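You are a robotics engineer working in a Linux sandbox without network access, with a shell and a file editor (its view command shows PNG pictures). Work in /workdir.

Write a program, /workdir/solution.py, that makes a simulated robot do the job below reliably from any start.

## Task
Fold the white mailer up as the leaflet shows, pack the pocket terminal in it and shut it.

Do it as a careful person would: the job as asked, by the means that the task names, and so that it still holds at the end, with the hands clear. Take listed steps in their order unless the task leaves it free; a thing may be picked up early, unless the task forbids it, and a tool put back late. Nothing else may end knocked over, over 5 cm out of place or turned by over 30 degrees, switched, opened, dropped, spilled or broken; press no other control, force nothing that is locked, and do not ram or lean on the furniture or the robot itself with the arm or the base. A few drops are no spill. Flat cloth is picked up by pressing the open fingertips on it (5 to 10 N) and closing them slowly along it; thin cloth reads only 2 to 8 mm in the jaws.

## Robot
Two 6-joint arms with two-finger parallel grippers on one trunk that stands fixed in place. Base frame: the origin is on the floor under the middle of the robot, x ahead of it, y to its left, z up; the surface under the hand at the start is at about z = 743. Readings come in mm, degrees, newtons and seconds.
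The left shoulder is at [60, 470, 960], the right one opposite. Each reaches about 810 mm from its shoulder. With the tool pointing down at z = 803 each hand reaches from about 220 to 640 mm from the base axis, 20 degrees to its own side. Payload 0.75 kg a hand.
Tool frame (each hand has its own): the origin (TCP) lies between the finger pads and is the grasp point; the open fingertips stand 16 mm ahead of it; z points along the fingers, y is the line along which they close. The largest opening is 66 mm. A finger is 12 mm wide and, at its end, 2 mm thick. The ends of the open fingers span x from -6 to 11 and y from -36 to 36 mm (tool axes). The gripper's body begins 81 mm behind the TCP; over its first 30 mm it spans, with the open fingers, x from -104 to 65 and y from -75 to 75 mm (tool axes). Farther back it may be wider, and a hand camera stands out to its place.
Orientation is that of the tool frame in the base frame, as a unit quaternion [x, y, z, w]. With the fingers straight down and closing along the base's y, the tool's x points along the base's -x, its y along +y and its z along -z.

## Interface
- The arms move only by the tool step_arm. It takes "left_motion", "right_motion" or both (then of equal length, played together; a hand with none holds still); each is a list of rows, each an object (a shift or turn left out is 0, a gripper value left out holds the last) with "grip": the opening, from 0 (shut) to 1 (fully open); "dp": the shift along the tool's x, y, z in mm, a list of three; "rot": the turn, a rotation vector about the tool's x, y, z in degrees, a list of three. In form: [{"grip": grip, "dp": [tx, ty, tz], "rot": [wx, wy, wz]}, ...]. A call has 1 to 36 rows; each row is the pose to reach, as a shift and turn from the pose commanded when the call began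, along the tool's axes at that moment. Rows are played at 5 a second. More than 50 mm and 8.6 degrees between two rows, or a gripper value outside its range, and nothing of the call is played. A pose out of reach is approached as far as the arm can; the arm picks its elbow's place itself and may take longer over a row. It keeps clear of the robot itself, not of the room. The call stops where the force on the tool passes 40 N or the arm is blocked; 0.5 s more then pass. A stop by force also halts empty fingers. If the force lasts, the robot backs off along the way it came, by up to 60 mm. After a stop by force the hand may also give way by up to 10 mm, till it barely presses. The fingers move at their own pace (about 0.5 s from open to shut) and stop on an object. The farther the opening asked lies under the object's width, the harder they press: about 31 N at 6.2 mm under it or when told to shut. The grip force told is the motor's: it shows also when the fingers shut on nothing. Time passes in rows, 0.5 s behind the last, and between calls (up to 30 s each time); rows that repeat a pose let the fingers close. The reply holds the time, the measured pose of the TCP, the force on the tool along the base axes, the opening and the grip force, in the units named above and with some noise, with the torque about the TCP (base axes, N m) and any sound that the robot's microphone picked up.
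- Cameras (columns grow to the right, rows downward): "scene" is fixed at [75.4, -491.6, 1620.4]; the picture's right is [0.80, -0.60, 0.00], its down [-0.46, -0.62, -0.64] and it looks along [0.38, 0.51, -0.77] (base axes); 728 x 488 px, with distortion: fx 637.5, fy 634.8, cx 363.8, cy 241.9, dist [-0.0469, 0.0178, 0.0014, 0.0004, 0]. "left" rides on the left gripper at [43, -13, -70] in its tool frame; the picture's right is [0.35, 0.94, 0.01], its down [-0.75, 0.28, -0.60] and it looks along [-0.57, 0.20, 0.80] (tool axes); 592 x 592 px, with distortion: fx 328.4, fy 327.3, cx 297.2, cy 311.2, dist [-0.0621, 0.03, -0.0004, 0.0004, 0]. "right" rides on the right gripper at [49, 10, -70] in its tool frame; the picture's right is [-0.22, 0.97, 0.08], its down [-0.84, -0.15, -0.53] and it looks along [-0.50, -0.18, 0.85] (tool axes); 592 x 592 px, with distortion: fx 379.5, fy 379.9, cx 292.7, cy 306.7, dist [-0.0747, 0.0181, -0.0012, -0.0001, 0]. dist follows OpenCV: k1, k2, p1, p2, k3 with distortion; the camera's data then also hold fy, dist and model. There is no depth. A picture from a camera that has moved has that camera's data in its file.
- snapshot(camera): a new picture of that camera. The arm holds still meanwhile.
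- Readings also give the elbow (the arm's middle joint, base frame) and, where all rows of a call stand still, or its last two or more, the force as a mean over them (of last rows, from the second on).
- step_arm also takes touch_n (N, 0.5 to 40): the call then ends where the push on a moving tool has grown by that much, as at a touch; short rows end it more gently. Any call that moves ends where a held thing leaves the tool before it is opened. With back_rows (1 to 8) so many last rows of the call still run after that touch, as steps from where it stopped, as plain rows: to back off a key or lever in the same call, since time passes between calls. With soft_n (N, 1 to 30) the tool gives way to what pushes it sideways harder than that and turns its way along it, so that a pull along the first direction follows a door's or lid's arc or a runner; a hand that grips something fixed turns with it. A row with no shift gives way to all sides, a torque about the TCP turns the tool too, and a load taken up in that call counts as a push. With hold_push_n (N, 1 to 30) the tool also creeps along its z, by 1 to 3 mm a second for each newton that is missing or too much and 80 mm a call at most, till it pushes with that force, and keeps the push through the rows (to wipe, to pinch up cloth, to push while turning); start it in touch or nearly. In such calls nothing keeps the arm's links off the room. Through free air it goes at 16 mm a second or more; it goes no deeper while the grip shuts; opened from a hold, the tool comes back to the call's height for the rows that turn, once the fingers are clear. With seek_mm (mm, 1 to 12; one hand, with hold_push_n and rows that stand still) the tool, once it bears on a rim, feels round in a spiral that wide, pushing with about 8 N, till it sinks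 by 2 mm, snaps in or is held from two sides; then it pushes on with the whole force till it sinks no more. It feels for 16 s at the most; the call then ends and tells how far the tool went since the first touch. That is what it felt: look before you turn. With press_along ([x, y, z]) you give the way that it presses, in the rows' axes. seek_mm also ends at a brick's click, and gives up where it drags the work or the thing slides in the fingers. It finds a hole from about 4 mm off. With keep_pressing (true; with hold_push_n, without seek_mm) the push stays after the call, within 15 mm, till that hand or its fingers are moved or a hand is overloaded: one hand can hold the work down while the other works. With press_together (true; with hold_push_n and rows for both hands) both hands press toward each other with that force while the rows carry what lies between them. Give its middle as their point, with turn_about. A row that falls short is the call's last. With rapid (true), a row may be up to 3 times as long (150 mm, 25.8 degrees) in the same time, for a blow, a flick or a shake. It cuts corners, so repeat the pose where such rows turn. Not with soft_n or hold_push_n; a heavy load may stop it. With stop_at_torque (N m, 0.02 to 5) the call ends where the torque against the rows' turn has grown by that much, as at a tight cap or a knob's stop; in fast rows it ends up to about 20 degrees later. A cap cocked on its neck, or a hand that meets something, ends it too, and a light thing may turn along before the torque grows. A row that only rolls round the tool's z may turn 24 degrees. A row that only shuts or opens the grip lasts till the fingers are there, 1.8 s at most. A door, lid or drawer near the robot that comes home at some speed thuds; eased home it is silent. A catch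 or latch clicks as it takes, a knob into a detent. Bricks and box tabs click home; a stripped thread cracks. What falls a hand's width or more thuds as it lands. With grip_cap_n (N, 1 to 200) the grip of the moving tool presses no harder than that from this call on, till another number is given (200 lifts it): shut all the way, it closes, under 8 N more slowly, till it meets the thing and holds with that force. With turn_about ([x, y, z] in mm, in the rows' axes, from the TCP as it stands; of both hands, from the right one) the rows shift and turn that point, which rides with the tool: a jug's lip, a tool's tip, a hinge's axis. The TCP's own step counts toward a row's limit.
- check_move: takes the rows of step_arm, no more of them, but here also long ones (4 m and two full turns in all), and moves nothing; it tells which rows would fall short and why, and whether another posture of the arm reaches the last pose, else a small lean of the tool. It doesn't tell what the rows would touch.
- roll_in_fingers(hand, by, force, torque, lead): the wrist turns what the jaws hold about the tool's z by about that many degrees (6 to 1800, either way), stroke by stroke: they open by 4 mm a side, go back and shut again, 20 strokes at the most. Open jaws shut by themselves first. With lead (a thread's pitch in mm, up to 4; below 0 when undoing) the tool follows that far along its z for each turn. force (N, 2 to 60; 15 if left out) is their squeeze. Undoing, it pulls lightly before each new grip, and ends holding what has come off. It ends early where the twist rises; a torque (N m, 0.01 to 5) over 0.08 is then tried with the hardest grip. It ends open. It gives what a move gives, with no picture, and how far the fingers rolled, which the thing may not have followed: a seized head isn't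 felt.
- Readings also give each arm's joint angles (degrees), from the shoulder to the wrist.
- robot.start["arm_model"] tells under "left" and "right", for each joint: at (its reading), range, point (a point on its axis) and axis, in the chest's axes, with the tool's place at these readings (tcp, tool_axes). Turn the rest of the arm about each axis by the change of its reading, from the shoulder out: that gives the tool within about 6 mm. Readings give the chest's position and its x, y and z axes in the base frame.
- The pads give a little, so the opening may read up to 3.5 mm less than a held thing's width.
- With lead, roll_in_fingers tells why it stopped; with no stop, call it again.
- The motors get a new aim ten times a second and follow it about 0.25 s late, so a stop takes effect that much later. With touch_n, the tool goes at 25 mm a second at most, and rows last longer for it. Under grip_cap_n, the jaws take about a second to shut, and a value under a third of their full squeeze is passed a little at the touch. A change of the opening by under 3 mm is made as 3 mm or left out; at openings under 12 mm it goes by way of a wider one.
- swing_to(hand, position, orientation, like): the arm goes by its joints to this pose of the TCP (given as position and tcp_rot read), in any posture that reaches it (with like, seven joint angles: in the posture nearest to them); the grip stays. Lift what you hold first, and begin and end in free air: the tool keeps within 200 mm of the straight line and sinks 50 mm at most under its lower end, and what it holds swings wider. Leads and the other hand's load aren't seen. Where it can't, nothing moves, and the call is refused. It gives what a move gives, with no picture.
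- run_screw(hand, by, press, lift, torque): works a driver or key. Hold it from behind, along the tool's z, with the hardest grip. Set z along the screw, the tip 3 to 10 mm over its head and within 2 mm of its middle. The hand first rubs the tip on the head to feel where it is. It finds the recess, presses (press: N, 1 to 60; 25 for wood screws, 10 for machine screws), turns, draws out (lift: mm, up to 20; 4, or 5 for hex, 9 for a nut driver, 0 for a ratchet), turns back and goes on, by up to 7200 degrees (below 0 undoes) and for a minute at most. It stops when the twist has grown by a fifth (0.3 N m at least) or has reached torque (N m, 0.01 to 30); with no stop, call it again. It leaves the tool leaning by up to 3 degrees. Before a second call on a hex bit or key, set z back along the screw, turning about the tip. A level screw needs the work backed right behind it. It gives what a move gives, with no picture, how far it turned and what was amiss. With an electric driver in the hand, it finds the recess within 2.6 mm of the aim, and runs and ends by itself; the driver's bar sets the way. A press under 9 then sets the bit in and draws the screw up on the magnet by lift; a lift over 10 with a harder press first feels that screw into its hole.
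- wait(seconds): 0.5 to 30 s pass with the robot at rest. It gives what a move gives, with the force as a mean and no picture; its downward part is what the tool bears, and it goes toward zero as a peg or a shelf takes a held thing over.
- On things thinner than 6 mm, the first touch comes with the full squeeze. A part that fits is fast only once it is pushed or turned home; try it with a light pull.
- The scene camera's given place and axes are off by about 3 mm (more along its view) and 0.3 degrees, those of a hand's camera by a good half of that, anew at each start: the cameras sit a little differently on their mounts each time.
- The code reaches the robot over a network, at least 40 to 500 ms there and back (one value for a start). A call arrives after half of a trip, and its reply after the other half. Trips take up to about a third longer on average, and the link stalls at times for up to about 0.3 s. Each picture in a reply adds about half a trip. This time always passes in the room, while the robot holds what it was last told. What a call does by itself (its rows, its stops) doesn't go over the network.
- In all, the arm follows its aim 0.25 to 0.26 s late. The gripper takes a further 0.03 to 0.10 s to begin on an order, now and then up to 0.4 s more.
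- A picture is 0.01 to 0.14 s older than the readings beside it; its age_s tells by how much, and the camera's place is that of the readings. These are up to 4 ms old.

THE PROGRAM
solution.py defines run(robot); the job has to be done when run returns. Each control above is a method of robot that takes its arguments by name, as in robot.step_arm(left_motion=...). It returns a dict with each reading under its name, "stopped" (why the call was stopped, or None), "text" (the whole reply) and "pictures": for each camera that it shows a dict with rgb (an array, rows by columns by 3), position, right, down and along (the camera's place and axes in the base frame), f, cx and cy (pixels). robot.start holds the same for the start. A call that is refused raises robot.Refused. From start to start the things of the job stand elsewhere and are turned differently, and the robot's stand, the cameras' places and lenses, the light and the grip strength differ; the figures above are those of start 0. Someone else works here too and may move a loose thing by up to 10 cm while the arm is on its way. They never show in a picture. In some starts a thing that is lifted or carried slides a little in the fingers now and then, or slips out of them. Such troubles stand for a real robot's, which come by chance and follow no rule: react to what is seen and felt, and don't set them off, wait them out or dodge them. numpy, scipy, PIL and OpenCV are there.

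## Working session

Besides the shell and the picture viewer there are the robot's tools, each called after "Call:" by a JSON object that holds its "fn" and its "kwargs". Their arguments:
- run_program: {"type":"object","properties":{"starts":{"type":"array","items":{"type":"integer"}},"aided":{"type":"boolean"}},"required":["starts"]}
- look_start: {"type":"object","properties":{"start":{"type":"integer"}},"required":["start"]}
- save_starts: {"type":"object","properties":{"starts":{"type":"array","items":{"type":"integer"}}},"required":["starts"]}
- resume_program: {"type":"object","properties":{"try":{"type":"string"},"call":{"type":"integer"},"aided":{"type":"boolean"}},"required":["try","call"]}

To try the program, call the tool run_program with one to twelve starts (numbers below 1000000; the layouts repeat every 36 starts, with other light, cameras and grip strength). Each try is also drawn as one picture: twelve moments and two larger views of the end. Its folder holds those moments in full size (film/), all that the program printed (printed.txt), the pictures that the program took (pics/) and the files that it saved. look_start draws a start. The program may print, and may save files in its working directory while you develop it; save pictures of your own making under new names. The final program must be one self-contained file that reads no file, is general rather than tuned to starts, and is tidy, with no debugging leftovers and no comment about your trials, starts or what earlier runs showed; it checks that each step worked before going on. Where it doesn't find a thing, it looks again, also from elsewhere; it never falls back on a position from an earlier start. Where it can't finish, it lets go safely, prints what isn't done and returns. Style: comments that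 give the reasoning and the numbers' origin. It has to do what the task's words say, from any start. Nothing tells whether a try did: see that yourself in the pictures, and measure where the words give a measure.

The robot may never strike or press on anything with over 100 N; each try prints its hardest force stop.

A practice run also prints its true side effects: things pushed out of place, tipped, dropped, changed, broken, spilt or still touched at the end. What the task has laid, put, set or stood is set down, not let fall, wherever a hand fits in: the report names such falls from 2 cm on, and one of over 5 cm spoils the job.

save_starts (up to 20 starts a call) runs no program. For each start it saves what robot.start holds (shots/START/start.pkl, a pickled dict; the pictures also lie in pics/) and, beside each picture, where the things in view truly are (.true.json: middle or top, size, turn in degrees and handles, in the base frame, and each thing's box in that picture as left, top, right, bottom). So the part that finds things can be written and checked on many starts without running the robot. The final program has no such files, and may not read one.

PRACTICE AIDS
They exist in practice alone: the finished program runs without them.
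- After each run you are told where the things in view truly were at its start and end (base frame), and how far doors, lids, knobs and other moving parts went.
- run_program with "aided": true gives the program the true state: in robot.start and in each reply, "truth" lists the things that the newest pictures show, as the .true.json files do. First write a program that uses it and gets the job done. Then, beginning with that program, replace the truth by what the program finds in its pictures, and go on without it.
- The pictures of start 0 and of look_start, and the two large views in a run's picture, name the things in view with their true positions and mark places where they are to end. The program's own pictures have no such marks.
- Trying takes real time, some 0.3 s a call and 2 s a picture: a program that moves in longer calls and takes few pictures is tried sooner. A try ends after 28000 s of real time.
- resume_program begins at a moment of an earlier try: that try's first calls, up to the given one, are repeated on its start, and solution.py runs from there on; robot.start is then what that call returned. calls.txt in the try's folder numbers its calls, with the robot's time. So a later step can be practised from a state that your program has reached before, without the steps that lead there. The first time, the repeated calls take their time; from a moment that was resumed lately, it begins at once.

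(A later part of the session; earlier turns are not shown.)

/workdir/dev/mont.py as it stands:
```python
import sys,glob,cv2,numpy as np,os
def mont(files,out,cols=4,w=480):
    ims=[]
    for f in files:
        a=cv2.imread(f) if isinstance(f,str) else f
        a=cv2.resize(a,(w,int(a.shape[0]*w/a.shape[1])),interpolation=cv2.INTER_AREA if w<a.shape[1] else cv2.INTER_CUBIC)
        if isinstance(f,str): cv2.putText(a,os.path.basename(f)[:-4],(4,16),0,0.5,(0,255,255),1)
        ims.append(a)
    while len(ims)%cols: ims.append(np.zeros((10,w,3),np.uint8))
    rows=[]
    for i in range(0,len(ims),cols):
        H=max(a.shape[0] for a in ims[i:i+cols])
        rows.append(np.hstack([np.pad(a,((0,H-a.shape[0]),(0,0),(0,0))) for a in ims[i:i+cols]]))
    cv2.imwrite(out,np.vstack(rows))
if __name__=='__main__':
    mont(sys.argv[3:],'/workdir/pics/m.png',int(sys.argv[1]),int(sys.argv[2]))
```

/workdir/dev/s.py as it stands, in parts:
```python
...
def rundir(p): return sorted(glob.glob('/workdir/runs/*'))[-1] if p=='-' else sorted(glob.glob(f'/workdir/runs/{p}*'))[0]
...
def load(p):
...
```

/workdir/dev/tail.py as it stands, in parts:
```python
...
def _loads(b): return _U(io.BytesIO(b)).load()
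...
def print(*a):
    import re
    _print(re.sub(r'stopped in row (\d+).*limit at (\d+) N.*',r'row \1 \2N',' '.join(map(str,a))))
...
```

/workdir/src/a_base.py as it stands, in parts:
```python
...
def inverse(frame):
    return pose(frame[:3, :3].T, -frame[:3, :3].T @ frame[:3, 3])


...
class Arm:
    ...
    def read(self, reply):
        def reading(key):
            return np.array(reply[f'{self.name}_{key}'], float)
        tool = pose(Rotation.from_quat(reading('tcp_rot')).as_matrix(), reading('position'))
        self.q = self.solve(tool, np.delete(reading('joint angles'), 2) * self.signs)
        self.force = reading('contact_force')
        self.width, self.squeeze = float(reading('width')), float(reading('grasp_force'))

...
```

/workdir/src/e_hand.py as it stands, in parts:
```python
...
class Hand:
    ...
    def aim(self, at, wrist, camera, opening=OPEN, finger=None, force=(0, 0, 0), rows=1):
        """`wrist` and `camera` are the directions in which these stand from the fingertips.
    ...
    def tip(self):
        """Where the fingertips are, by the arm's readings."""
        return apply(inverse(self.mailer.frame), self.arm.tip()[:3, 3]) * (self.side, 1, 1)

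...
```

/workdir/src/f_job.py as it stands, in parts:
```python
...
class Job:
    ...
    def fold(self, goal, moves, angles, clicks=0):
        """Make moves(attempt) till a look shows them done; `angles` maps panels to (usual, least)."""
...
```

```bash
cd /workdir; cat src/c_vision.py; cat dev/b.py dev/v.py dev/l.py dev/ed.py
```

```text
# ------------------------------------------------------------------------------------ vision

class View:
    """One picture with its camera, and its pixels sorted into card, table and dark things."""

    def __init__(self, picture, arm):
        self.lens, self.arm, self.q = picture, arm, arm.q
        axes = np.array([picture['right'], picture['down'], picture['along']], float).T
        self.mount = inverse(arm.tool(arm.q)) @ pose(Rotation.from_matrix(axes).as_matrix(),
                                                     picture['position'])
        # White things are always in view, and they are the reddest: they set exposure and cast.
        rgb = cv2.GaussianBlur(np.asarray(picture['rgb'], np.float32), (0, 0), .8)
        red = rgb[..., 0]
        self.rgb = rgb / np.median(rgb[red >= np.percentile(red, 90)], axis=0)
        self.red = self.rgb[..., 0]
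        # The table is green to blue, the robot nearly black.
        self.table = self.rgb[..., 1:].max(-1) * .85 - self.red > .07
        self.card = (self.red > .45) & ~self.table
        dark = (~self.card & ~self.table).astype(np.uint8)
        self.dark = cv2.dilate(cv2.erode(dark, disc(3)), disc(7)) > 0
        self.evidence = self.card.astype(np.float32) - self.table

    @cached_property
    def edges(self):
        """For each of eight directions, how near each pixel is to an edge that runs so (0 to 1)."""
        smooth = cv2.GaussianBlur(self.red, (0, 0), .6) * 125  # slopes in thousandths of white
        across, down = cv2.Sobel(smooth, -1, 1, 0), cv2.Sobel(smooth, -1, 0, 1)
        running, reach = atan2(across, -down), 3.5 if self.q is None else 6
        nearness = np.zeros((8, *smooth.shape), np.float32)
        for slope, worth in ((22, .75), (50, 1)):  # faint edges may be the card's ribs
            found = cv2.Canny(np.int16(across), np.int16(down), slope * .6, slope, L2gradient=True)
            for k, layer in enumerate(nearness):
                others = (found == 0) | (abs(wrap(2 * running - 45 * k)) > 45)
                distance = cv2.distanceTransform(np.uint8(others), cv2.DIST_L2, 3)
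                np.maximum(layer, worth * (1 - distance / reach), out=layer)
        return np.moveaxis(nearness, 0, -1)

    def camera(self, error=None):
        """The camera's true pose, given the errors of its arm's readings."""
        error = self.arm.error if error is None else error
        return self.arm.true_tool(self.q, error) @ self.mount @ nudge(error[-6:])

    def pixels(self, points, camera=None):
        """Columns and rows of points; those beside or behind the lens get a pixel far outside."""
        local = apply(inverse(self.camera() if camera is None else camera), points)
        depth = np.maximum(local[..., 2], 1)
        x, y = local[..., 0] / depth, local[..., 1] / depth
        k1, k2, p1, p2, k3 = self.lens['dist']
        r = x * x + y * y
        radial = 1 + r * (k1 + r * (k2 + r * k3))
        column = self.lens['f'] * (x * radial + 2 * p1 * x * y + p2 * (r + 2 * x * x))
        row = self.lens['fy'] * (y * radial + p1 * (r + 2 * y * y) + 2 * p2 * x * y)
        pixels = np.stack([column + self.lens['cx'], row + self.lens['cy']], -1)
        return np.where(((r < 2.5) & (depth > 1))[..., None], pixels, -999.)

    def from_above(self, image, points):
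        """An image of this view, resampled on a grid of points; it is 0 where it has none."""
        return cv2.remap(image.astype(np.float32), self.pixels(points).astype(np.float32), None,
                         cv2.INTER_LINEAR)

    def bare(self, points):
        """Which points of a grid show the table's very tint; other blue things are 0.05 off it."""
        table = self.from_above(cv2.erode(self.table.astype(np.uint8), disc(1)), points) > .99
        if not table.any():
            return table
        rgb = self.from_above(self.rgb, points)
        tint = rgb / (rgb.sum(-1, keepdims=True) + 1e-6)
        return table & (np.linalg.norm(tint - np.median(tint[table], axis=0), axis=-1) < .03)


def disc(radius):
    return cv2.getStructuringElement(cv2.MORPH_ELLIPSE, (2 * radius + 1, 2 * radius + 1))


def lookup(image, pixels, beyond=0, *layer):
    column, row = np.rint(pixels[..., 0]).astype(int), np.rint(pixels[..., 1]).astype(int)
    inside = (column >= 0) & (row >= 0) & (column < image.shape[1]) & (row < image.shape[0])
    return np.where(inside, image[(row * inside, column * inside, *layer)], beyond)


def best_match(points, scores, yaws):
    """The best of the maps scores(yaw), which lie centred on a grid: score and x, y, yaw."""
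    best = (-np.inf, 0, 0, 0)
    for yaw in yaws:
        scored = scores(yaw)
        _, score, _, (column, row) = cv2.minMaxLoc(scored)
        border = (len(points) - len(scored)) // 2
        best = max(best, (score, *points[row + border, column + border, :2], yaw))
    return best[0], vec(*best[1:])


def slide(image, template):
    return cv2.matchTemplate(image, template.astype(np.float32), cv2.TM_CCORR)


def spot_blank(view, table, yaws=range(-180, 180, 5)):
    """The share of the flat blank that fits in one view, and roughly where that is."""
    around = grid(np.arange(-300, 301, 6), np.arange(-300, 301, 6))
    points = grid(np.arange(-150, 1000, 6), np.arange(-700, 850, 6), table)
    image = view.from_above(view.evidence, points)

    def scores(yaw):  # card inside the outline, and table in a band around it
        distance = off_blank(around @ rot(z=yaw))
        inside, band = distance < 0, (distance > 0) & (distance < 25)
        return slide(image, (inside / inside.sum() - band / band.sum()) / 2)
    return best_match(points, scores, yaws)


# A camera's pose in the flat blank's frame, with the matrix that turns an error of that pose into
# standard deviations; `rest` numbers the place where the blank lay.
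Sighting = namedtuple('Sighting', 'view camera whitener rest')


def sight_blank(view, camera, rest):
    """Fit a camera's pose to the flat blank's rim, beginning at a guess; None if it won't fit."""
    rim, outward = EDGE[RIM] + [0, 0, CARD / 2], EDGE_NORMAL[RIM]
    for reach in (40, 24, 12, 6, 3, 3):  # pixels searched to either side of the expected edge
        pixels = view.pixels(rim, camera)
        along = view.pixels(rim + np.cross(outward, (0, 0, 1)), camera) - pixels
        normal = along[:, ::-1] * [1, -1] / (np.linalg.norm(along, axis=1)[:, None] + 1e-9)
        offsets = np.arange(-reach - 1, reach + 1.1, .5)
        line = pixels[:, None] + normal[:, None] * offsets[:, None]
        red = map_coordinates(view.red, [line[..., 1], line[..., 0]], order=1, cval=np.nan)
        fall = np.nan_to_num(red[:, :-2] - red[:, 2:])
        fall *= lookup(view.table, line[:, 1:-1] + 5 * normal[:, None])
        peak = np.clip(fall.argmax(1), 1, fall.shape[1] - 2)
        before, at, after = (fall[np.arange(len(peak)), peak + k] for k in (-1, 0, 1))
        between = np.clip((before - after) / (before - 2 * at + after - 1e-9) / 2, -1, 1)
        edge = pixels + normal * (offsets[peak + 1] + between / 2)[:, None]
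        found = (at > .06) & ~lookup(view.dark, edge, True)
        if found.sum() < 50:
            return None

        def misses(six):
            miss = view.pixels(rim[found], camera @ nudge(six)) - edge[found]
            return np.r_[(miss * normal[found]).sum(1), six * .002 * reach]
        fit = least_squares(misses, np.zeros(6), loss='cauchy', f_scale=reach / 6)
        camera = camera @ nudge(fit.x)
    if (abs(fit.fun) < 1).sum() < .6 * (~lookup(view.dark, pixels, True)).sum():
        return None
    # Half a pixel for the edges, plus the play of the joints that no calibration takes out.
    spread = np.linalg.inv(fit.jac.T @ fit.jac) * .5 ** 2 + np.diag([.1 ** 2] * 3 + [.4 ** 2] * 3)
    return Sighting(view, camera, np.linalg.inv(np.linalg.cholesky(spread)), rest)


def calibrate(arms, sightings, table):
    """Fit the arms' errors to all sightings; gives the blank's last place and the table's height.

    The readings are off by several degrees, which is 10 to 20 mm at the fingertips. The blank is
    a large flat target of known shape, so a few views in different postures bring that to 1 mm.
    """
    places = {s.rest: place_of(s.view.camera() @ inverse(s.camera)) for s in sightings}
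    guess = [arm.error for arm in arms] + list(places.values()) + [[table]]
    cuts = np.cumsum([len(part) for part in guess])

    def misses(values):
        parts = dict(zip(arms + list(places), np.split(values, cuts)))
        return np.concatenate(
            [parts[arm] / arm.ERROR_SIZE for arm in arms]
            + [s.whitener @ difference(planar(*parts[s.rest], values[-1]) @ s.camera,
                                       s.view.camera(parts[s.view.arm])) for s in sightings])

    fit = least_squares(misses, np.concatenate(guess), x_scale='jac', ftol=1e-3)
    if abs(fit.fun).max() > 12:
        raise Setback('the views of the blank disagree')
    for arm, error in zip(arms, np.split(fit.x, cuts)):
        arm.error = error
    return fit.x[-4:-1], fit.x[-1]


def crowding(pixels, lengths, reach=8.):
    """How many edges run through each of these pixels; each stands for a piece of that length."""
    pairs = KDTree(pixels).query_pairs(reach, output_type='ndarray')
    this, other = np.r_[pairs, pairs[:, ::-1]].T
    overlap = 1 - np.linalg.norm(pixels[this] - pixels[other], axis=1) / reach
    return np.maximum((lengths + np.bincount(this, overlap * lengths[other], len(pixels))) / reach, 1)


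def agreement(mailer, views, places, fold):
    """How well the mailer so folded fits the views, at each place: in all, and for its length.

    An edge in plain sight gains where the picture has one like it, and loses where it has none;
    edges that fall together count as one. A face loses where the picture shows table.
    """
    frames, places = mailer.panel_frames(fold), np.atleast_2d(places)
    middle = planar(*places.mean(0), mailer.table)
    edge, face = folded(frames, EDGE, EDGE_PANEL), folded(frames, FACE, FACE_PANEL)
    onward = folded(frames, EDGE + np.cross(EDGE_NORMAL, (0, 0, EDGE_SPACING)), EDGE_PANEL)
    shows = ~EDGE_IS_CREASE | (abs(vec(0, *fold.values()))[EDGE_PANEL] > 25)
    matched, length, bare = 0, 1, 0
    for view in views:
        camera = view.camera()
        local = inverse(middle) @ camera
        seen = shows & unhidden(frames, edge, local[:3, 3])
        here = view.pixels(edge[seen], local)
        across, down = (view.pixels(onward[seen], local) - here).T
        direction, piece = np.rint(atan2(down, across) / 22.5).astype(int) % 8, np.hypot(across, down)
        edges, faces = (view.pixels(placed(places, points, mailer.table), camera)
                        for points in (edge[seen], face[::2]))
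        weight = (np.minimum(piece / EDGE_SPACING, 1) / crowding(here, piece)
                  * ~lookup(view.dark, edges, True))
        matched = matched + (weight * lookup(view.edges, edges, 0, direction)).sum(1)
        length, bare = length + weight.sum(1), bare + lookup(view.table, faces).sum(1)
    return matched - .35 * length - bare, matched / length


def track(mailer, views, expected):
    """Fit the mailer's place and folds to the views, and tell whether they fit well.

    `expected` holds the angles that some creases have if the last moves did what they should.
    """
    def slid(place, fold, *rounds):
        for step, count in rounds:  # a turn of 0.4 degrees moves the outer panels by 1 mm
            steps = np.array(list(product(range(-count, count + 1), repeat=3))) * step * (1, 1, .4)
            parts = np.array_split(place + steps, 1 + len(steps) // 400)
            scores = np.concatenate([agreement(mailer, views, part, fold)[0] for part in parts])
            place = place + steps[scores.argmax()]
        return place

    def bent(place, fold, name, angles):  # a crease keeps its angle unless the views speak against it
        def merit(trial):
            return agreement(mailer, views, place, trial)[0][0] - .4 * abs(trial[name] - fold[name]) ** .5
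        return max(({**fold, name: angle} for angle in
                    np.unique(np.clip((fold[name], *angles), *mailer.play[name]))), key=merit)

    def first_fit(share, rounds):
        fold = {name: angle + share * (expected.get(name, angle) - angle)
                for name, angle in mailer.fold.items()}
        place = slid(mailer.place, fold, *rounds, (2, 2))
        for name in expected:
            low, high = sorted((mailer.fold[name], expected[name]))
            fold = bent(place, fold, name, np.arange(low - 20, high + 21, 4))
        return agreement(mailer, views, place, fold)[0][0], place, fold

    mailer.play = {**dict.fromkeys(expected, (0, 115)), **mailer.play}
    loose = [name for name in mailer.fold if np.ptp(mailer.play.get(name, 0))]
    # Close by first, then as far as someone else may have moved it.
    for rounds, least in (([(4, 4)], .66), ([(9, 13), (4, 2)], .55)):
        _, place, fold = max((first_fit(share, rounds) for share in (1, .5, 0)[:1 + 2 * bool(expected)]),
                             key=itemgetter(0))
        for changes in (np.arange(-48, 33, 5), (-3, -2, -1, 1, 2, 3)):
            for name in loose:
                fold = bent(place, fold, name, fold[name] + vec(*changes))
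            place = slid(place, fold, (1.2, 2), (.4, 2))
        if agreement(mailer, views, place, fold)[1][0] > least:
            mailer.place, mailer.fold = place, fold
            return True
    return False


TERMINAL = vec(140, 58, 27)  # length, width, height


def off_terminal(place, points):
    """How far points lie outside of the footprint of a terminal at this place."""
    return (abs(apply(inverse(planar(*place)), points)[..., :2]) - TERMINAL[:2] / 2).max(-1)


def terminal_face(points):
    """The terminal's face as brightness: white with a dark screen and five rows of three keys."""
    def block(x, y, half_x, half_y):
        return np.clip(.5 - np.maximum(abs(x) - half_x, abs(y) - half_y) / 2, 0, 1)
    x, y = points[..., 0], points[..., 1]
    row, column = np.clip(np.rint((x + 34.7) / 12.15), -2, 2), np.clip(np.rint(y / 15.5), -1, 1)
    return (.4 + .6 * block(x, y, *TERMINAL[:2] / 2) - .85 * block(x - 27, y, 27, 23.5)
            - .7 * block(x + 34.7 - 12.15 * row, y - 15.5 * column, 4.3, 6.5))


def spot_terminal(view, table):
    """How well the terminal's face correlates with a view (1 at best), and its x, y and yaw."""
    def search(xs, ys, yaws, rise=0.):
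        span = np.arange(-78, 78.1, xs[1] - xs[0])
        points, around = grid(xs, ys, table + TERMINAL[2] + rise), grid(span, span)
        shown = np.float32(view.from_above(np.ones_like(view.red), points) > .99)
        image = view.from_above(view.rgb.min(-1) - .4, points) * shown

        def scores(yaw):  # only the part of the face that is in the picture counts
            local = around @ rot(z=yaw)
            inside = (abs(local[..., :2]) < TERMINAL[:2] / 2).all(-1)
            weights = inside - .8 * (abs(local - (27, 0, 0)) < (25, 21, 1)).all(-1)  # the screen glares
            face, weights = terminal_face(local), weights / weights.sum()
            share = np.maximum(slide(shown, weights), .01)

            def mean(picture, pattern=1.):
                return slide(picture, pattern * weights) / share
            seen, drawn = mean(image), mean(shown, face)
            # The floor under the picture's variance keeps plain surfaces from matching.
            spread = (mean(image ** 2) - seen ** 2 + .08 ** 2) * (mean(shown, face ** 2) - drawn ** 2)
            return (share > .65) * (mean(image, face) - seen * drawn) / np.sqrt(abs(spread) + 1e-6)
        return best_match(points, scores, yaws)

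    _, (x, y, yaw) = search(np.arange(100, 850, 3.), np.arange(-650, 700, 3.), range(-180, 180, 6))
    span = np.arange(-86., 87)  # from close by, a few mm in the camera's height spoil the match
    return max((search(x + span, y + span, yaw + np.arange(-4, 5), rise) for rise in range(-9, 10, 3)),
               key=itemgetter(0))
# b.py exp [try-prefix log-number]: build solution.py = src + dev tail + experiment;  b.py final: src only
import sys,glob,pickle
s=''.join(open(f).read() for f in sorted(glob.glob('/workdir/src/*.py')))
if sys.argv[1]!='final': s+=open('/workdir/dev/tail.py').read()+''.join(open(f'/workdir/dev/{e}.py').read() for e in sys.argv[1].split('+'))
if len(sys.argv)>2:
    d=sorted(glob.glob(f'/workdir/runs/{sys.argv[2]}*'))[0];log=pickle.load(open(d+'/log.pkl','rb'));k=int(sys.argv[3]) or len(log)
    last=int(open(d+'/calls.txt').read().strip().split('\n')[-1].split()[0])
    s+=f'\nSTATE={log[k-1]["state"]!r}\n';print(d,'call',k+last-len(log))
open('/workdir/solution.py','w').write(s);compile(s,'s','exec')
# v.py run cols width [lognumbers | camera name]  -> pics/m.png from the log's pictures
import sys,glob,pickle,cv2,os,numpy as np
sys.path.insert(0,'/workdir/dev')
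from mont import mont
if os.path.exists('/workdir/pics/m.png'): os.remove('/workdir/pics/m.png')
d=sorted(glob.glob('/workdir/runs/*'))[-1] if sys.argv[1]=='-' else sorted(glob.glob(f'/workdir/runs/{sys.argv[1]}*'))[0]
log=pickle.load(open(d+'/log.pkl','rb'));ims=[];sel=sys.argv[4:]
def want(i): return any(x==str(i) or ('-' in x and int(x.split('-')[0])<=i<=int(x.split('-')[1])) for x in sel if x[0].isdigit()) or not any(x[0].isdigit() for x in sel)
cams=[x for x in sel if not x[0].isdigit()]
for i,l in enumerate(log):
    for c,p in l['r'].get('pictures',{}).items():
        if want(i+1) and (not cams or c in cams):
            a=p['rgb']; a=cv2.imdecode(a,1) if a.ndim<3 else a
            a=a[...,::-1].copy();cv2.putText(a,f"{i+1} {c}",(4,28),0,1,(0,255,255),2);ims.append(a)
print(d,len(ims));mont(ims,'/workdir/pics/m.png',int(sys.argv[2]),int(sys.argv[3]))
# l.py run from to : readings of logged calls in the mailer's frame
exec(open('s.py').read())
log=pickle.load(open(rundir(sys.argv[1])+'/log.pkl','rb'))
for i in range(int(sys.argv[2])-1,min(len(log),int(sys.argv[3]))):
    l=log[i]
    if l['control']=='snapshot' or 'view' in l['where']: continue
    j=_loads(l['state']);B=inverse(j.mailer.frame);o=[]
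    for a in j.rig.arms.values(): o+=[a.name[0].upper(),np.round((B@a.aim.pose)[:3,3]).astype(int),'e',(B@a.tip())[:3,3]-(B@a.aim.pose)[:3,3],'F',np.round(B[:3,:3]@a.force).astype(int),'w%.0f'%a.width]
    print(i+1,l['control'][:4],[w for w in l['where'] if w not in('move','call','turn_joints','step','attempt','perform','swing')][-1],*o,'STOP'*bool(l['r']['stopped']))
def sub(p,*pairs):
    import glob
    p=p if '/' in p else glob.glob(f'/workdir/src/{p}*')[0];s=open(p).read()
    for a,b in pairs:
        if isinstance(a,tuple):
            assert s.count(a[0])==1,(a,s.count(a[0]));i=s.index(a[0]);k=s.index(a[1],i+1) if a[1] else len(s);s=s[:i]+b+s[k:]
        else:
            assert s.count(a)==1,(a,s.count(a));s=s.replace(a,b)
    open(p,'w').write(s)
```

```bash
cd /workdir/dev; grep -v '^ *$' ../runs/063_start2/printed.txt | tail -32; python l.py 063_start2 238 262; python v.py 063_start2 3 600 236-240 256-262
```

```text
27 cal [358.  122.6 -56.1] [ 4.  -1.4] -1.3 7
47 T [358 123 -56] q88   
56 T [348  55 -80] q85   
65 T [350  48 -85] q85   
93 cal [350.5  47.8 -85.2] [ 4.5 -2.2] -1.4 20
110 T [364  51 -88] q81 BW=49 LBE=8  
126 T [364  52 -88] q83 FW=54 RFE=14  
140 T [366  52 -88] q74 FW=102 L=-5 LFE=-1(-19) RFE=-3(-19)  
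153 T [365  52 -88] q66 FW=109 BW=85 L=-5(1) LFE=-4(-19) LBE=-3 RFE=-3(-19)  
169 T [366  52 -88] q64 BW=77 LFE=-5(-19) LBE=95 RFE=-3(-19)  
183 T [367  53 -88] q69 [ 2.3  0.8 -0.9] LFE=-5(-19) RFE=-4(-19) RBE=98  
196 T [366  52 -88] q75 FW=86 LFE=94 RFE=-19  
209 T [370  52 -88] q77 RFE=97  
225 T [364  53 -88] q77 LOW=42  
240 T [367  53 -88] q78 ROW=43  
258 T [363  53 -88] q77 BW=82 ROW=50 RWT=54(38) RIW=51(71) RFE=96(90) RBE=88  
261 T [363  53 -88] q76 RWT=58(38) RIW=51(71)  
279 T [360  53 -88] q78 RWT=45(38) RIW=67(74)  
282 T [360  53 -88] q77 RWT=45(38) RIW=67(74)  
300 T [357  53 -89] q79 L=0 RIW=67(74) RFE=95(88)  
303 T [357  53 -89] q79 RWT=46(39) RIW=67(74) RFE=95(88)  
321 T [354  53 -89] q77 RWT=44(37) RIW=67(75) RFE=95(88) RBE=80(87)  
321 UNFINISHED locking the side walls
cpu 77
241 swin pinch_lid L [-154   12  167] e [-36.4  90.1 -33.3] F [ 1 -1  1] w66 R [154  12 167] e [ 0.8  0.  -1.8] F [ 2 -3  1] w66 
242 step pinch_lid L [-68  56  95] e [ 0.9 -2.9  0.6] F [2 3 8] w1 R [154  12 167] e [ 0.8  0.  -1.8] F [ 2 -2  0] w66 
243 step hold_back_wall L [-68  59  95] e [ 1.2 -1.   0.3] F [-1 -1 14] w1 R [154  12 167] e [ 0.8  0.  -1.8] F [ 1 -2  0] w66 
244 swin roll_side L [-68  59  95] e [ 1.2 -0.4  0.3] F [-2  0 12] w1 R [154  12 167] e [ 73.6 -20.7 -50.5] F [-2  2  0] w66 
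245 step roll_side L [-68  59  95] e [1.2 0.  0.2] F [-1 -2 13] w1 R [87 -8 17] e [ 0.1 -0.8 -1.9] F [ 2 -1  1] w18 
246 step roll_side L [-68  59  95] e [ 1.2 -0.1  0.3] F [ 0 -1 14] w1 R [92 -8 16] e [ 0.2 -0.4 -1.7] F [-7  5 -3] w5 
247 step roll_side L [-68  59  95] e [ 1.3 -0.3  0.2] F [-1 -2 14] w1 R [90 -8 16] e [ 1.5 -0.2 -1.1] F [-5  3  2] w9 
248 step roll_side L [-68  59  95] e [-0.1  0.7  0.5] F [-5 -2 15] w1 R [98 -8 16] e [-1.7  0.   3.6] F [ 8 -4  4] w10 
249 step roll_side L [-68  59  95] e [ 1.9 -1.3  0.2] F [ 0  0 14] w1 R [90 -8 16] e [ 2.7  0.3 -2. ] F [-5  4  1] w8 
250 step roll_side L [-68  59  95] e [-0.6  1.3  0.3] F [-4 -2 15] w1 R [99 -8 16] e [-1.6  1.1  3.8] F [ 8 -4  4] w13 
251 step roll_side L [-68  59  95] e [ 1.  -0.1  0.1] F [ 1  0 12] w1 R [203  -8 127] e [-1.2  0.6 -2.8] F [-2  2  0] w66 
252 step release_lid L [-200   56  163] e [ 0.7 -1.6  0.3] F [ 1  2 -1] w44 R [203  -8 127] e [ 0.1 -0.6 -3.1] F [-2  1 -1] w66 
262 swin pinch_lid L [-154   19  167] e [-36.2  59.2 -29. ] F [0 0 1] w66 R [154  19 167] e [ 0.6 -0.3 -2. ] F [ 3 -2  0] w66 
/workdir/runs/063_start2 8
```

View /workdir/pics/m.png

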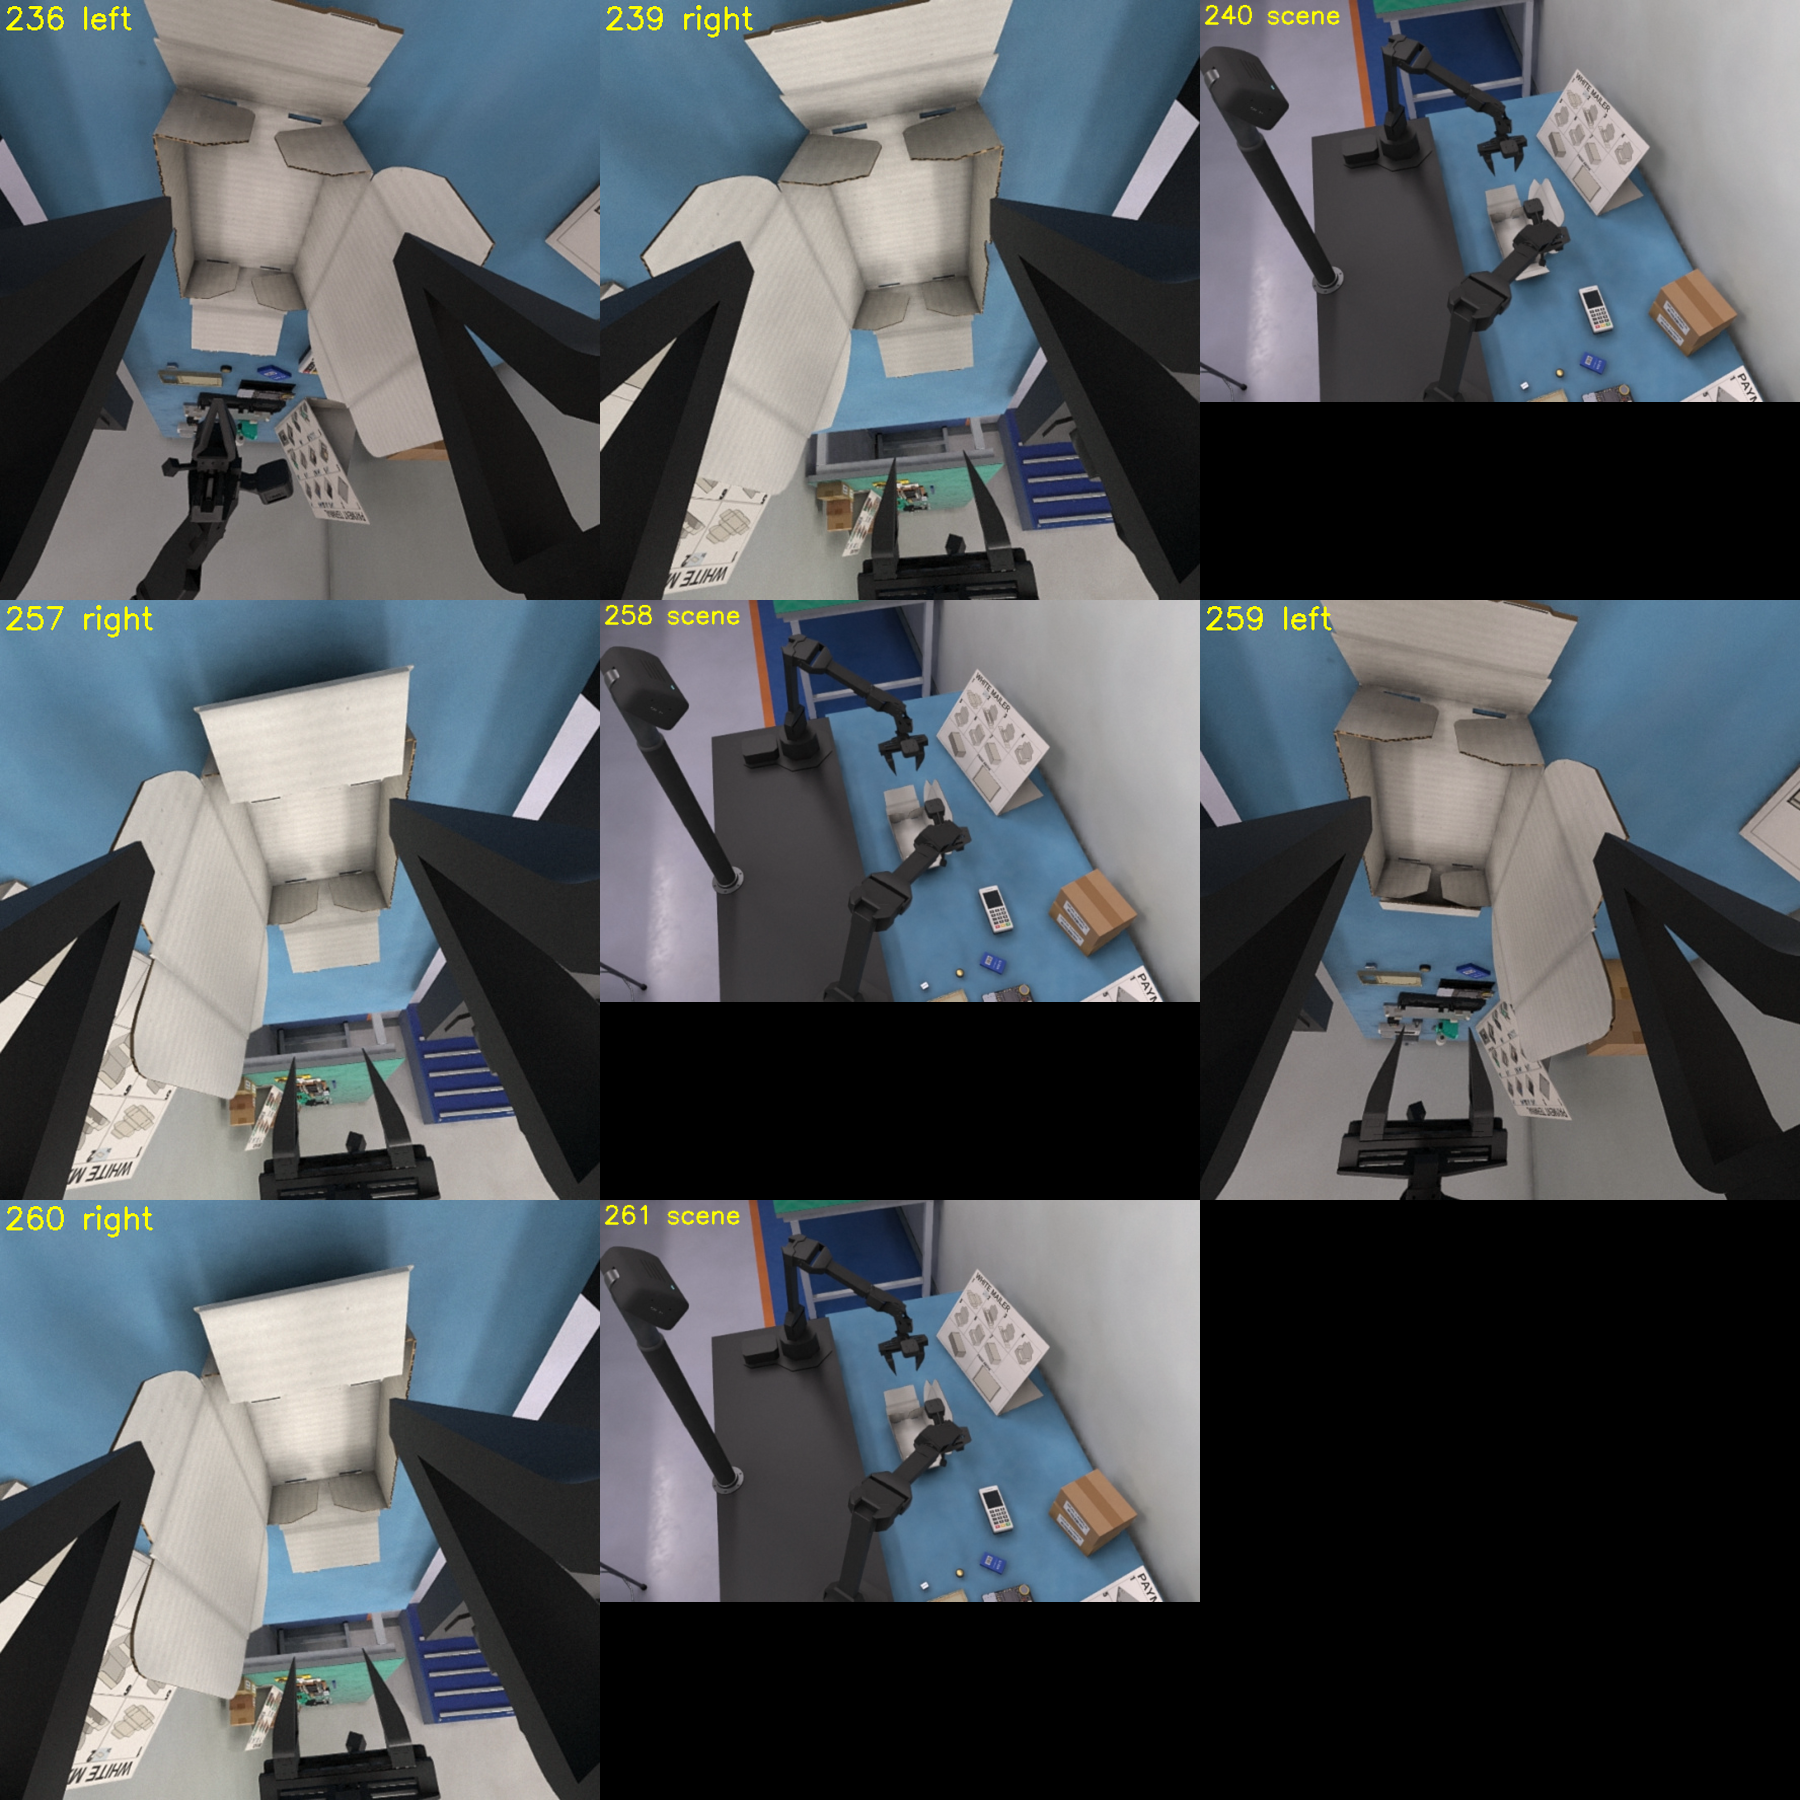

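```bash
cd /workdir/dev; cat > rk.py <<'E'
exec(open('s.py').read())
for run in sys.argv[1:]:
  log=pickle.load(open(rundir(run)+'/log.pkl','rb'));print(run)
  for i,l in enumerate(log):
    if 'roll_side' in l['where'] and l['control']=='step_arm':
        j=_loads(l['state']);B=inverse(j.mailer.frame);s=1 if 'lock_first_side' in l['where'] or j.stage==14 else -1;a=j.rig.arms[s]
        P=B@a.aim.pose;T=B@a.tip()
        if P[2,3]<40 and i<300: print(' ',i+1,s,np.round(P[:3,3]).astype(int),'tilt %.0f/%.0f'%(-s*np.degrees(P[0,2]),-s*np.degrees(T[0,2])),'e',T[:3,3]-P[:3,3],'F',np.round(B[:3,:3]@a.force).astype(int),'w',a.width,'sq',a.squeeze,'click'*l['r']['text'].count('click'),'FW %.0f'%j.mailer.fold['wall',-1])
E
python rk.py 053 059 062_start3 063_start0 063_start5; python - <<'E'
import pickle,glob
log=pickle.load(open('/workdir/runs/063_start0/log.pkl','rb'))
seen=set()
for l in log:
    for t in l['r'].get('truth',[]):
        if ('inner' in t['name'] or 'top' in t['name'] or 'outer' in t['name']) and 'right' in t['name'] and t['name'] not in seen: seen.add(t['name']);print(t)
E
```

```text
053
  159 -1 [-42 -56  27] tilt 33/33 e [-1.7  2.2 -2.1] F [-1 -2  0] w 1.0 sq 26.3  FW 83
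  160 -1 [-42 -56  27] tilt 33/33 e [-1.5  1.9 -2.1] F [-1 -2  0] w 1.0 sq 25.9  FW 83
  161 -1 [-42 -56  27] tilt 33/33 e [-1.2  2.  -1.9] F [-3 -1  6] w 1.0 sq 26.6  FW 83
  162 -1 [-42 -56  27] tilt 33/33 e [-0.5  2.6 -0.9] F [-3 -1  8] w 1.0 sq 26.4 clickclick FW 83
  163 -1 [-42 -56  27] tilt 33/33 e [-0.5  2.4 -1.4] F [ 0 -1  1] w 1.0 sq 25.3  FW 83
  173 -1 [-87  -8  17] tilt 4/4 e [ 0.8  0.4 -0.1] F [-1  0  5] w 18.5 sq 2.0  FW 90
  174 -1 [-92  -8  16] tilt 3/3 e [-0.8  0.4  1. ] F [3 1 3] w 5.6 sq 26.0  FW 90
  175 -1 [-90  -8  16] tilt 12/11 e [-2.2  0.2  1. ] F [0 1 4] w 8.9 sq 26.2  FW 90
  176 -1 [-98  -8  16] tilt -16/-15 e [2.  2.4 2.4] F [-5 -2  3] w 11.2 sq 25.5 clickclick FW 90
059
  14 1 [87 -8 17] tilt 4/4 e [0.2 0.7 0.5] F [ 3 -2  6] w 16.9 sq 6.0  FW 88
  18 1 [92 -8 16] tilt 3/3 e [0.6 0.6 2.6] F [-4  3  2] w 5.8 sq 25.4  FW 88
  22 1 [90 -8 16] tilt 12/11 e [1.5 0.7 2.6] F [-3  0  3] w 8.8 sq 26.1  FW 88
  26 1 [98 -8 16] tilt -16/-15 e [-3.2  1.2  4. ] F [ 4 -2  2] w 10.1 sq 25.9 clickclick FW 88
  47 -1 [-87  -8  17] tilt 4/3 e [-0.1 -0.1 -1.8] F [-1 -1  2] w 18.0 sq 1.6  FW 89
  48 -1 [-92  -8  16] tilt 3/3 e [-0.9 -0.2 -1.3] F [2 0 0] w 5.5 sq 25.7  FW 89
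  49 -1 [-90  -8  16] tilt 12/12 e [-2.4 -0.1 -1.3] F [3 2 1] w 8.8 sq 26.2  FW 89
  50 -1 [-98  -8  16] tilt -16/-15 e [1.2 1.9 2.5] F [-5 -1  4] w 10.6 sq 26.1 clickclick FW 89
062_start3
  296 1 [87 -8 17] tilt 4/4 e [ 2.5  1.5 -0.7] F [1 0 1] w 16.5 sq 2.3  FW 88
  297 1 [92 -8 16] tilt 3/3 e [ 1.5  1.7 -0. ] F [-4  1 -2] w 5.4 sq 32.9  FW 88
  298 1 [90 -8 16] tilt 12/11 e [2.9 1.5 0.4] F [-4  3  1] w 8.7 sq 32.7  FW 88
  299 1 [98 -8 16] tilt -16/-14 e [-1.8  1.   4.7] F [ 7 -4  4] w 9.9 sq 32.9 clickclick FW 88
063_start0
  217 1 [87 -8 17] tilt 4/4 e [-1.1  0.4  1.8] F [ 2 -2  5] w 16.4 sq 6.6  FW 87
  218 1 [92 -8 16] tilt 3/3 e [-1.7  0.1  3.8] F [-4  2  3] w 5.6 sq 30.7  FW 87
  219 1 [90 -8 16] tilt 12/12 e [-0.2  0.   4.1] F [-3  1  4] w 8.8 sq 30.6  FW 87
  220 1 [98 -8 16] tilt -16/-14 e [-5.1  1.4  5. ] F [ 4 -2  3] w 9.8 sq 31.1 clickclick FW 87
  232 -1 [-87  -8  17] tilt 4/4 e [-2.7  2.1  0.4] F [-2 -1  5] w 17.1 sq 5.2  FW 90
  233 -1 [-92  -8  16] tilt 3/3 e [2.  2.1 1.5] F [3 3 2] w 15.4 sq 26.3  FW 90
  234 -1 [-90  -8  16] tilt 12/11 e [-3.8  1.8  1.3] F [ 1  2 -3] w 8.8 sq 27.2  FW 90
  235 -1 [-98  -8  16] tilt -16/-15 e [0.6 3.5 2.8] F [-5 -2  4] w 10.8 sq 30.9 clickclick FW 90
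063_start5
  291 1 [87 -8 17] tilt 4/4 e [0.9 3.1 0.6] F [2 0 4] w 18.5 sq 2.6  FW 87
  292 1 [92 -8 16] tilt 3/3 e [0.8 2.3 2.4] F [-3  4  2] w 5.9 sq 15.7  FW 87
  293 1 [90 -8 16] tilt 12/12 e [2.1 2.5 3.1] F [-3  2  3] w 8.7 sq 33.0  FW 87
  294 1 [98 -8 16] tilt -16/-15 e [-2.7  2.7  4.9] F [ 7 -5  4] w 10.1 sq 32.8 clickclick FW 87
{'name': 'white mailer right inner wall', 'centre': [316.0, -209.0, 744.0], 'handles': [[316.0, -227.0, 744.0]], 'moves': 'turns', 'axis': [-1.0, 0.03, 0.0], 'pivot': [317.0, -183.0, 744.0], 'now': 0.0, 'shut_open': [90.0, 0.0]}
{'name': 'white mailer right wall top', 'centre': [317.0, -181.0, 744.0], 'moves': 'turns', 'axis': [-1.0, 0.03, 0.0], 'pivot': [317.0, -178.0, 744.0], 'now': 0.0, 'shut_open': [90.0, 0.0]}
{'name': 'white mailer right outer wall', 'centre': [318.0, -153.0, 744.0], 'moves': 'turns', 'axis': [-1.0, 0.03, 0.0], 'pivot': [319.0, -126.0, 744.0], 'now': 0.0, 'shut_open': [90.0, 0.0]}
```

```bash
cd /workdir/dev; python rk.py 063_start2 | head -8; python l.py 063_start5 155 163; python - <<'E'
import pickle,glob
for d in sorted(glob.glob('/workdir/runs/06[234]*')):
    log=pickle.load(open(d+'/log.pkl','rb'))
    for i,l in enumerate(log):
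        if l['r'].get('stopped'):
            print(d[14:],i+1,[w for w in l['where'] if w not in('move','call','perform')][-1],l['r']['stopped'][:210])
E
grep -h ' T ' ../runs/063_start0/printed.txt ../runs/063_start5/printed.txt | grep LW
```

```text
063_start2
  245 1 [87 -8 17] tilt 4/3 e [ 0.1 -0.8 -1.9] F [ 2 -1  1] w 18.4 sq 1.0  FW 86
  246 1 [92 -8 16] tilt 3/3 e [ 0.2 -0.4 -1.7] F [-7  5 -3] w 5.4 sq 32.9  FW 86
  247 1 [90 -8 16] tilt 12/11 e [ 1.5 -0.2 -1.1] F [-5  3  2] w 8.8 sq 32.8  FW 86
  248 1 [98 -8 16] tilt -16/-15 e [-1.7  0.   3.6] F [ 8 -4  4] w 10.5 sq 33.2  FW 86
  249 1 [90 -8 16] tilt 12/11 e [ 2.7  0.3 -2. ] F [-5  4  1] w 8.5 sq 32.9  FW 86
  250 1 [99 -8 16] tilt -19/-19 e [-1.6  1.1  3.8] F [ 8 -4  4] w 13.3 sq 32.8  FW 86
  266 1 [87 -8 17] tilt 4/3 e [ 1.6 -1.3 -2.5] F [ 2 -1  2] w 18.4 sq 0.5  FW 86
155 swin hold_down L [-153   16  167] e [-0.5 -0.6  0.2] F [ 0  1 -2] w66 R [154  12 167] e [ 17.6  16.2 -55. ] F [0 0 1] w66 
156 step hold_down L [-153   16  167] e [-0.5 -0.6  0.2] F [ 0  0 -1] w66 R [16 28  4] e [-1.1 -1.2  1.4] F [ 5 -4 14] w20 
157 step hold_down L [-153   16  167] e [-0.5 -0.6  0.2] F [ 0  0 -2] w66 R [16 28  4] e [-1.2 -1.1  1.2] F [ 7 -4 19] w20 
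158 swin crease_front_wall L [-153   16  167] e [-17.3 -98.4 -38.5] F [ 2  0 -1] w66 R [16 28  4] e [-1.2 -1.1  1.2] F [ 6 -3 18] w20 
159 step crease_front_wall L [-40 -10  21] e [ 10.4 -30.   -1. ] F [ -6 -19  16] w29 R [16 28  4] e [-1.  -0.4  1.6] F [ 4 -2 16] w20 
160 wait crease_front_wall L [-40 -10  21] e [ 10.4 -30.   -1.7] F [ -4 -17  15] w29 R [16 28  4] e [-1.  -0.1  1.1] F [ 3 -2 16] w20 
161 step crease_front_wall L [-170  -59  144] e [-1.1 -1.7 -2. ] F [ 2  1 -1] w66 R [16 28  4] e [-1.1  2.3  1.2] F [ 2  0 14] w20 
162 step lift_off L [-170  -59  144] e [-1.6 -2.9 -2. ] F [ 2  1 -1] w66 R [191  28 114] e [ 1.2  0.7 -2.4] F [ 0  3 -2] w20 
062_start3 115 raise_wall stopped in row 9 (right hand): the force on the tool passed its limit at 40 N (the readings are from after the stop); the commanded pose is now the measured one
062_start3 150 crease_front_wall stopped in row 20 (right hand): the force on the tool passed its limit at 40 N (the readings are from after the stop); the commanded pose is now the measured one
063_start4 98 raise_wall stopped in row 10 (left hand): the force on the tool passed its limit at 40 N (the readings are from after the stop); the commanded pose is now the measured one
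063_start4 119 raise_wall stopped in row 10 (left hand): the force on the tool passed its limit at 40 N (the readings are from after the stop); the commanded pose is now the measured one
063_start4 140 raise_wall stopped in row 10 (left hand): the force on the tool passed its limit at 40 N (the readings are from after the stop); the commanded pose is now the measured one
063_start4 161 raise_wall stopped in row 9 (left hand): the force on the tool passed its limit at 44 N (the readings are from after the stop); the commanded pose is now the measured one
063_start5 124 raise_wall stopped in row 10 (right hand): the force on the tool passed its limit at 40 N (the readings are from after the stop); the commanded pose is now the measured one
242 T [364  54 -88] q80 FW=90 LOW=90 LWT=84 LIW=90 RWT=90 RIW=90 RFE=90  
253 T [365  53 -89] q80 L=-27 LWT=90 LFE=90  
297 T [332  39 -68] q77 L=4(-5) LLW=5 RLW=101  
316 T [304  42 -63] q72 L=2(-8) LLW=18(10)  
321 T [303  42 -62] q78 L=1(-8) TF=51 LLW=18(10) RLW=106  
316 T [367  57 -88] q80 LOW=89 LWT=88 LIW=90 LFE=90 LBE=89 RWT=90 RFE=90 RBE=90  
373 T [338  59 -79] q69 L=2(-7) TF=41(53) LLW=7 RLW=31(102)  
378 T [338  59 -78] q74 L=2(-7) TF=48 RLW=101  
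392 T [314  44 -66] q71 L=4(-6) LLW=28  
411 T [292  16 -47] q77 L=2(-6) LLW=33 RLW=106  
```

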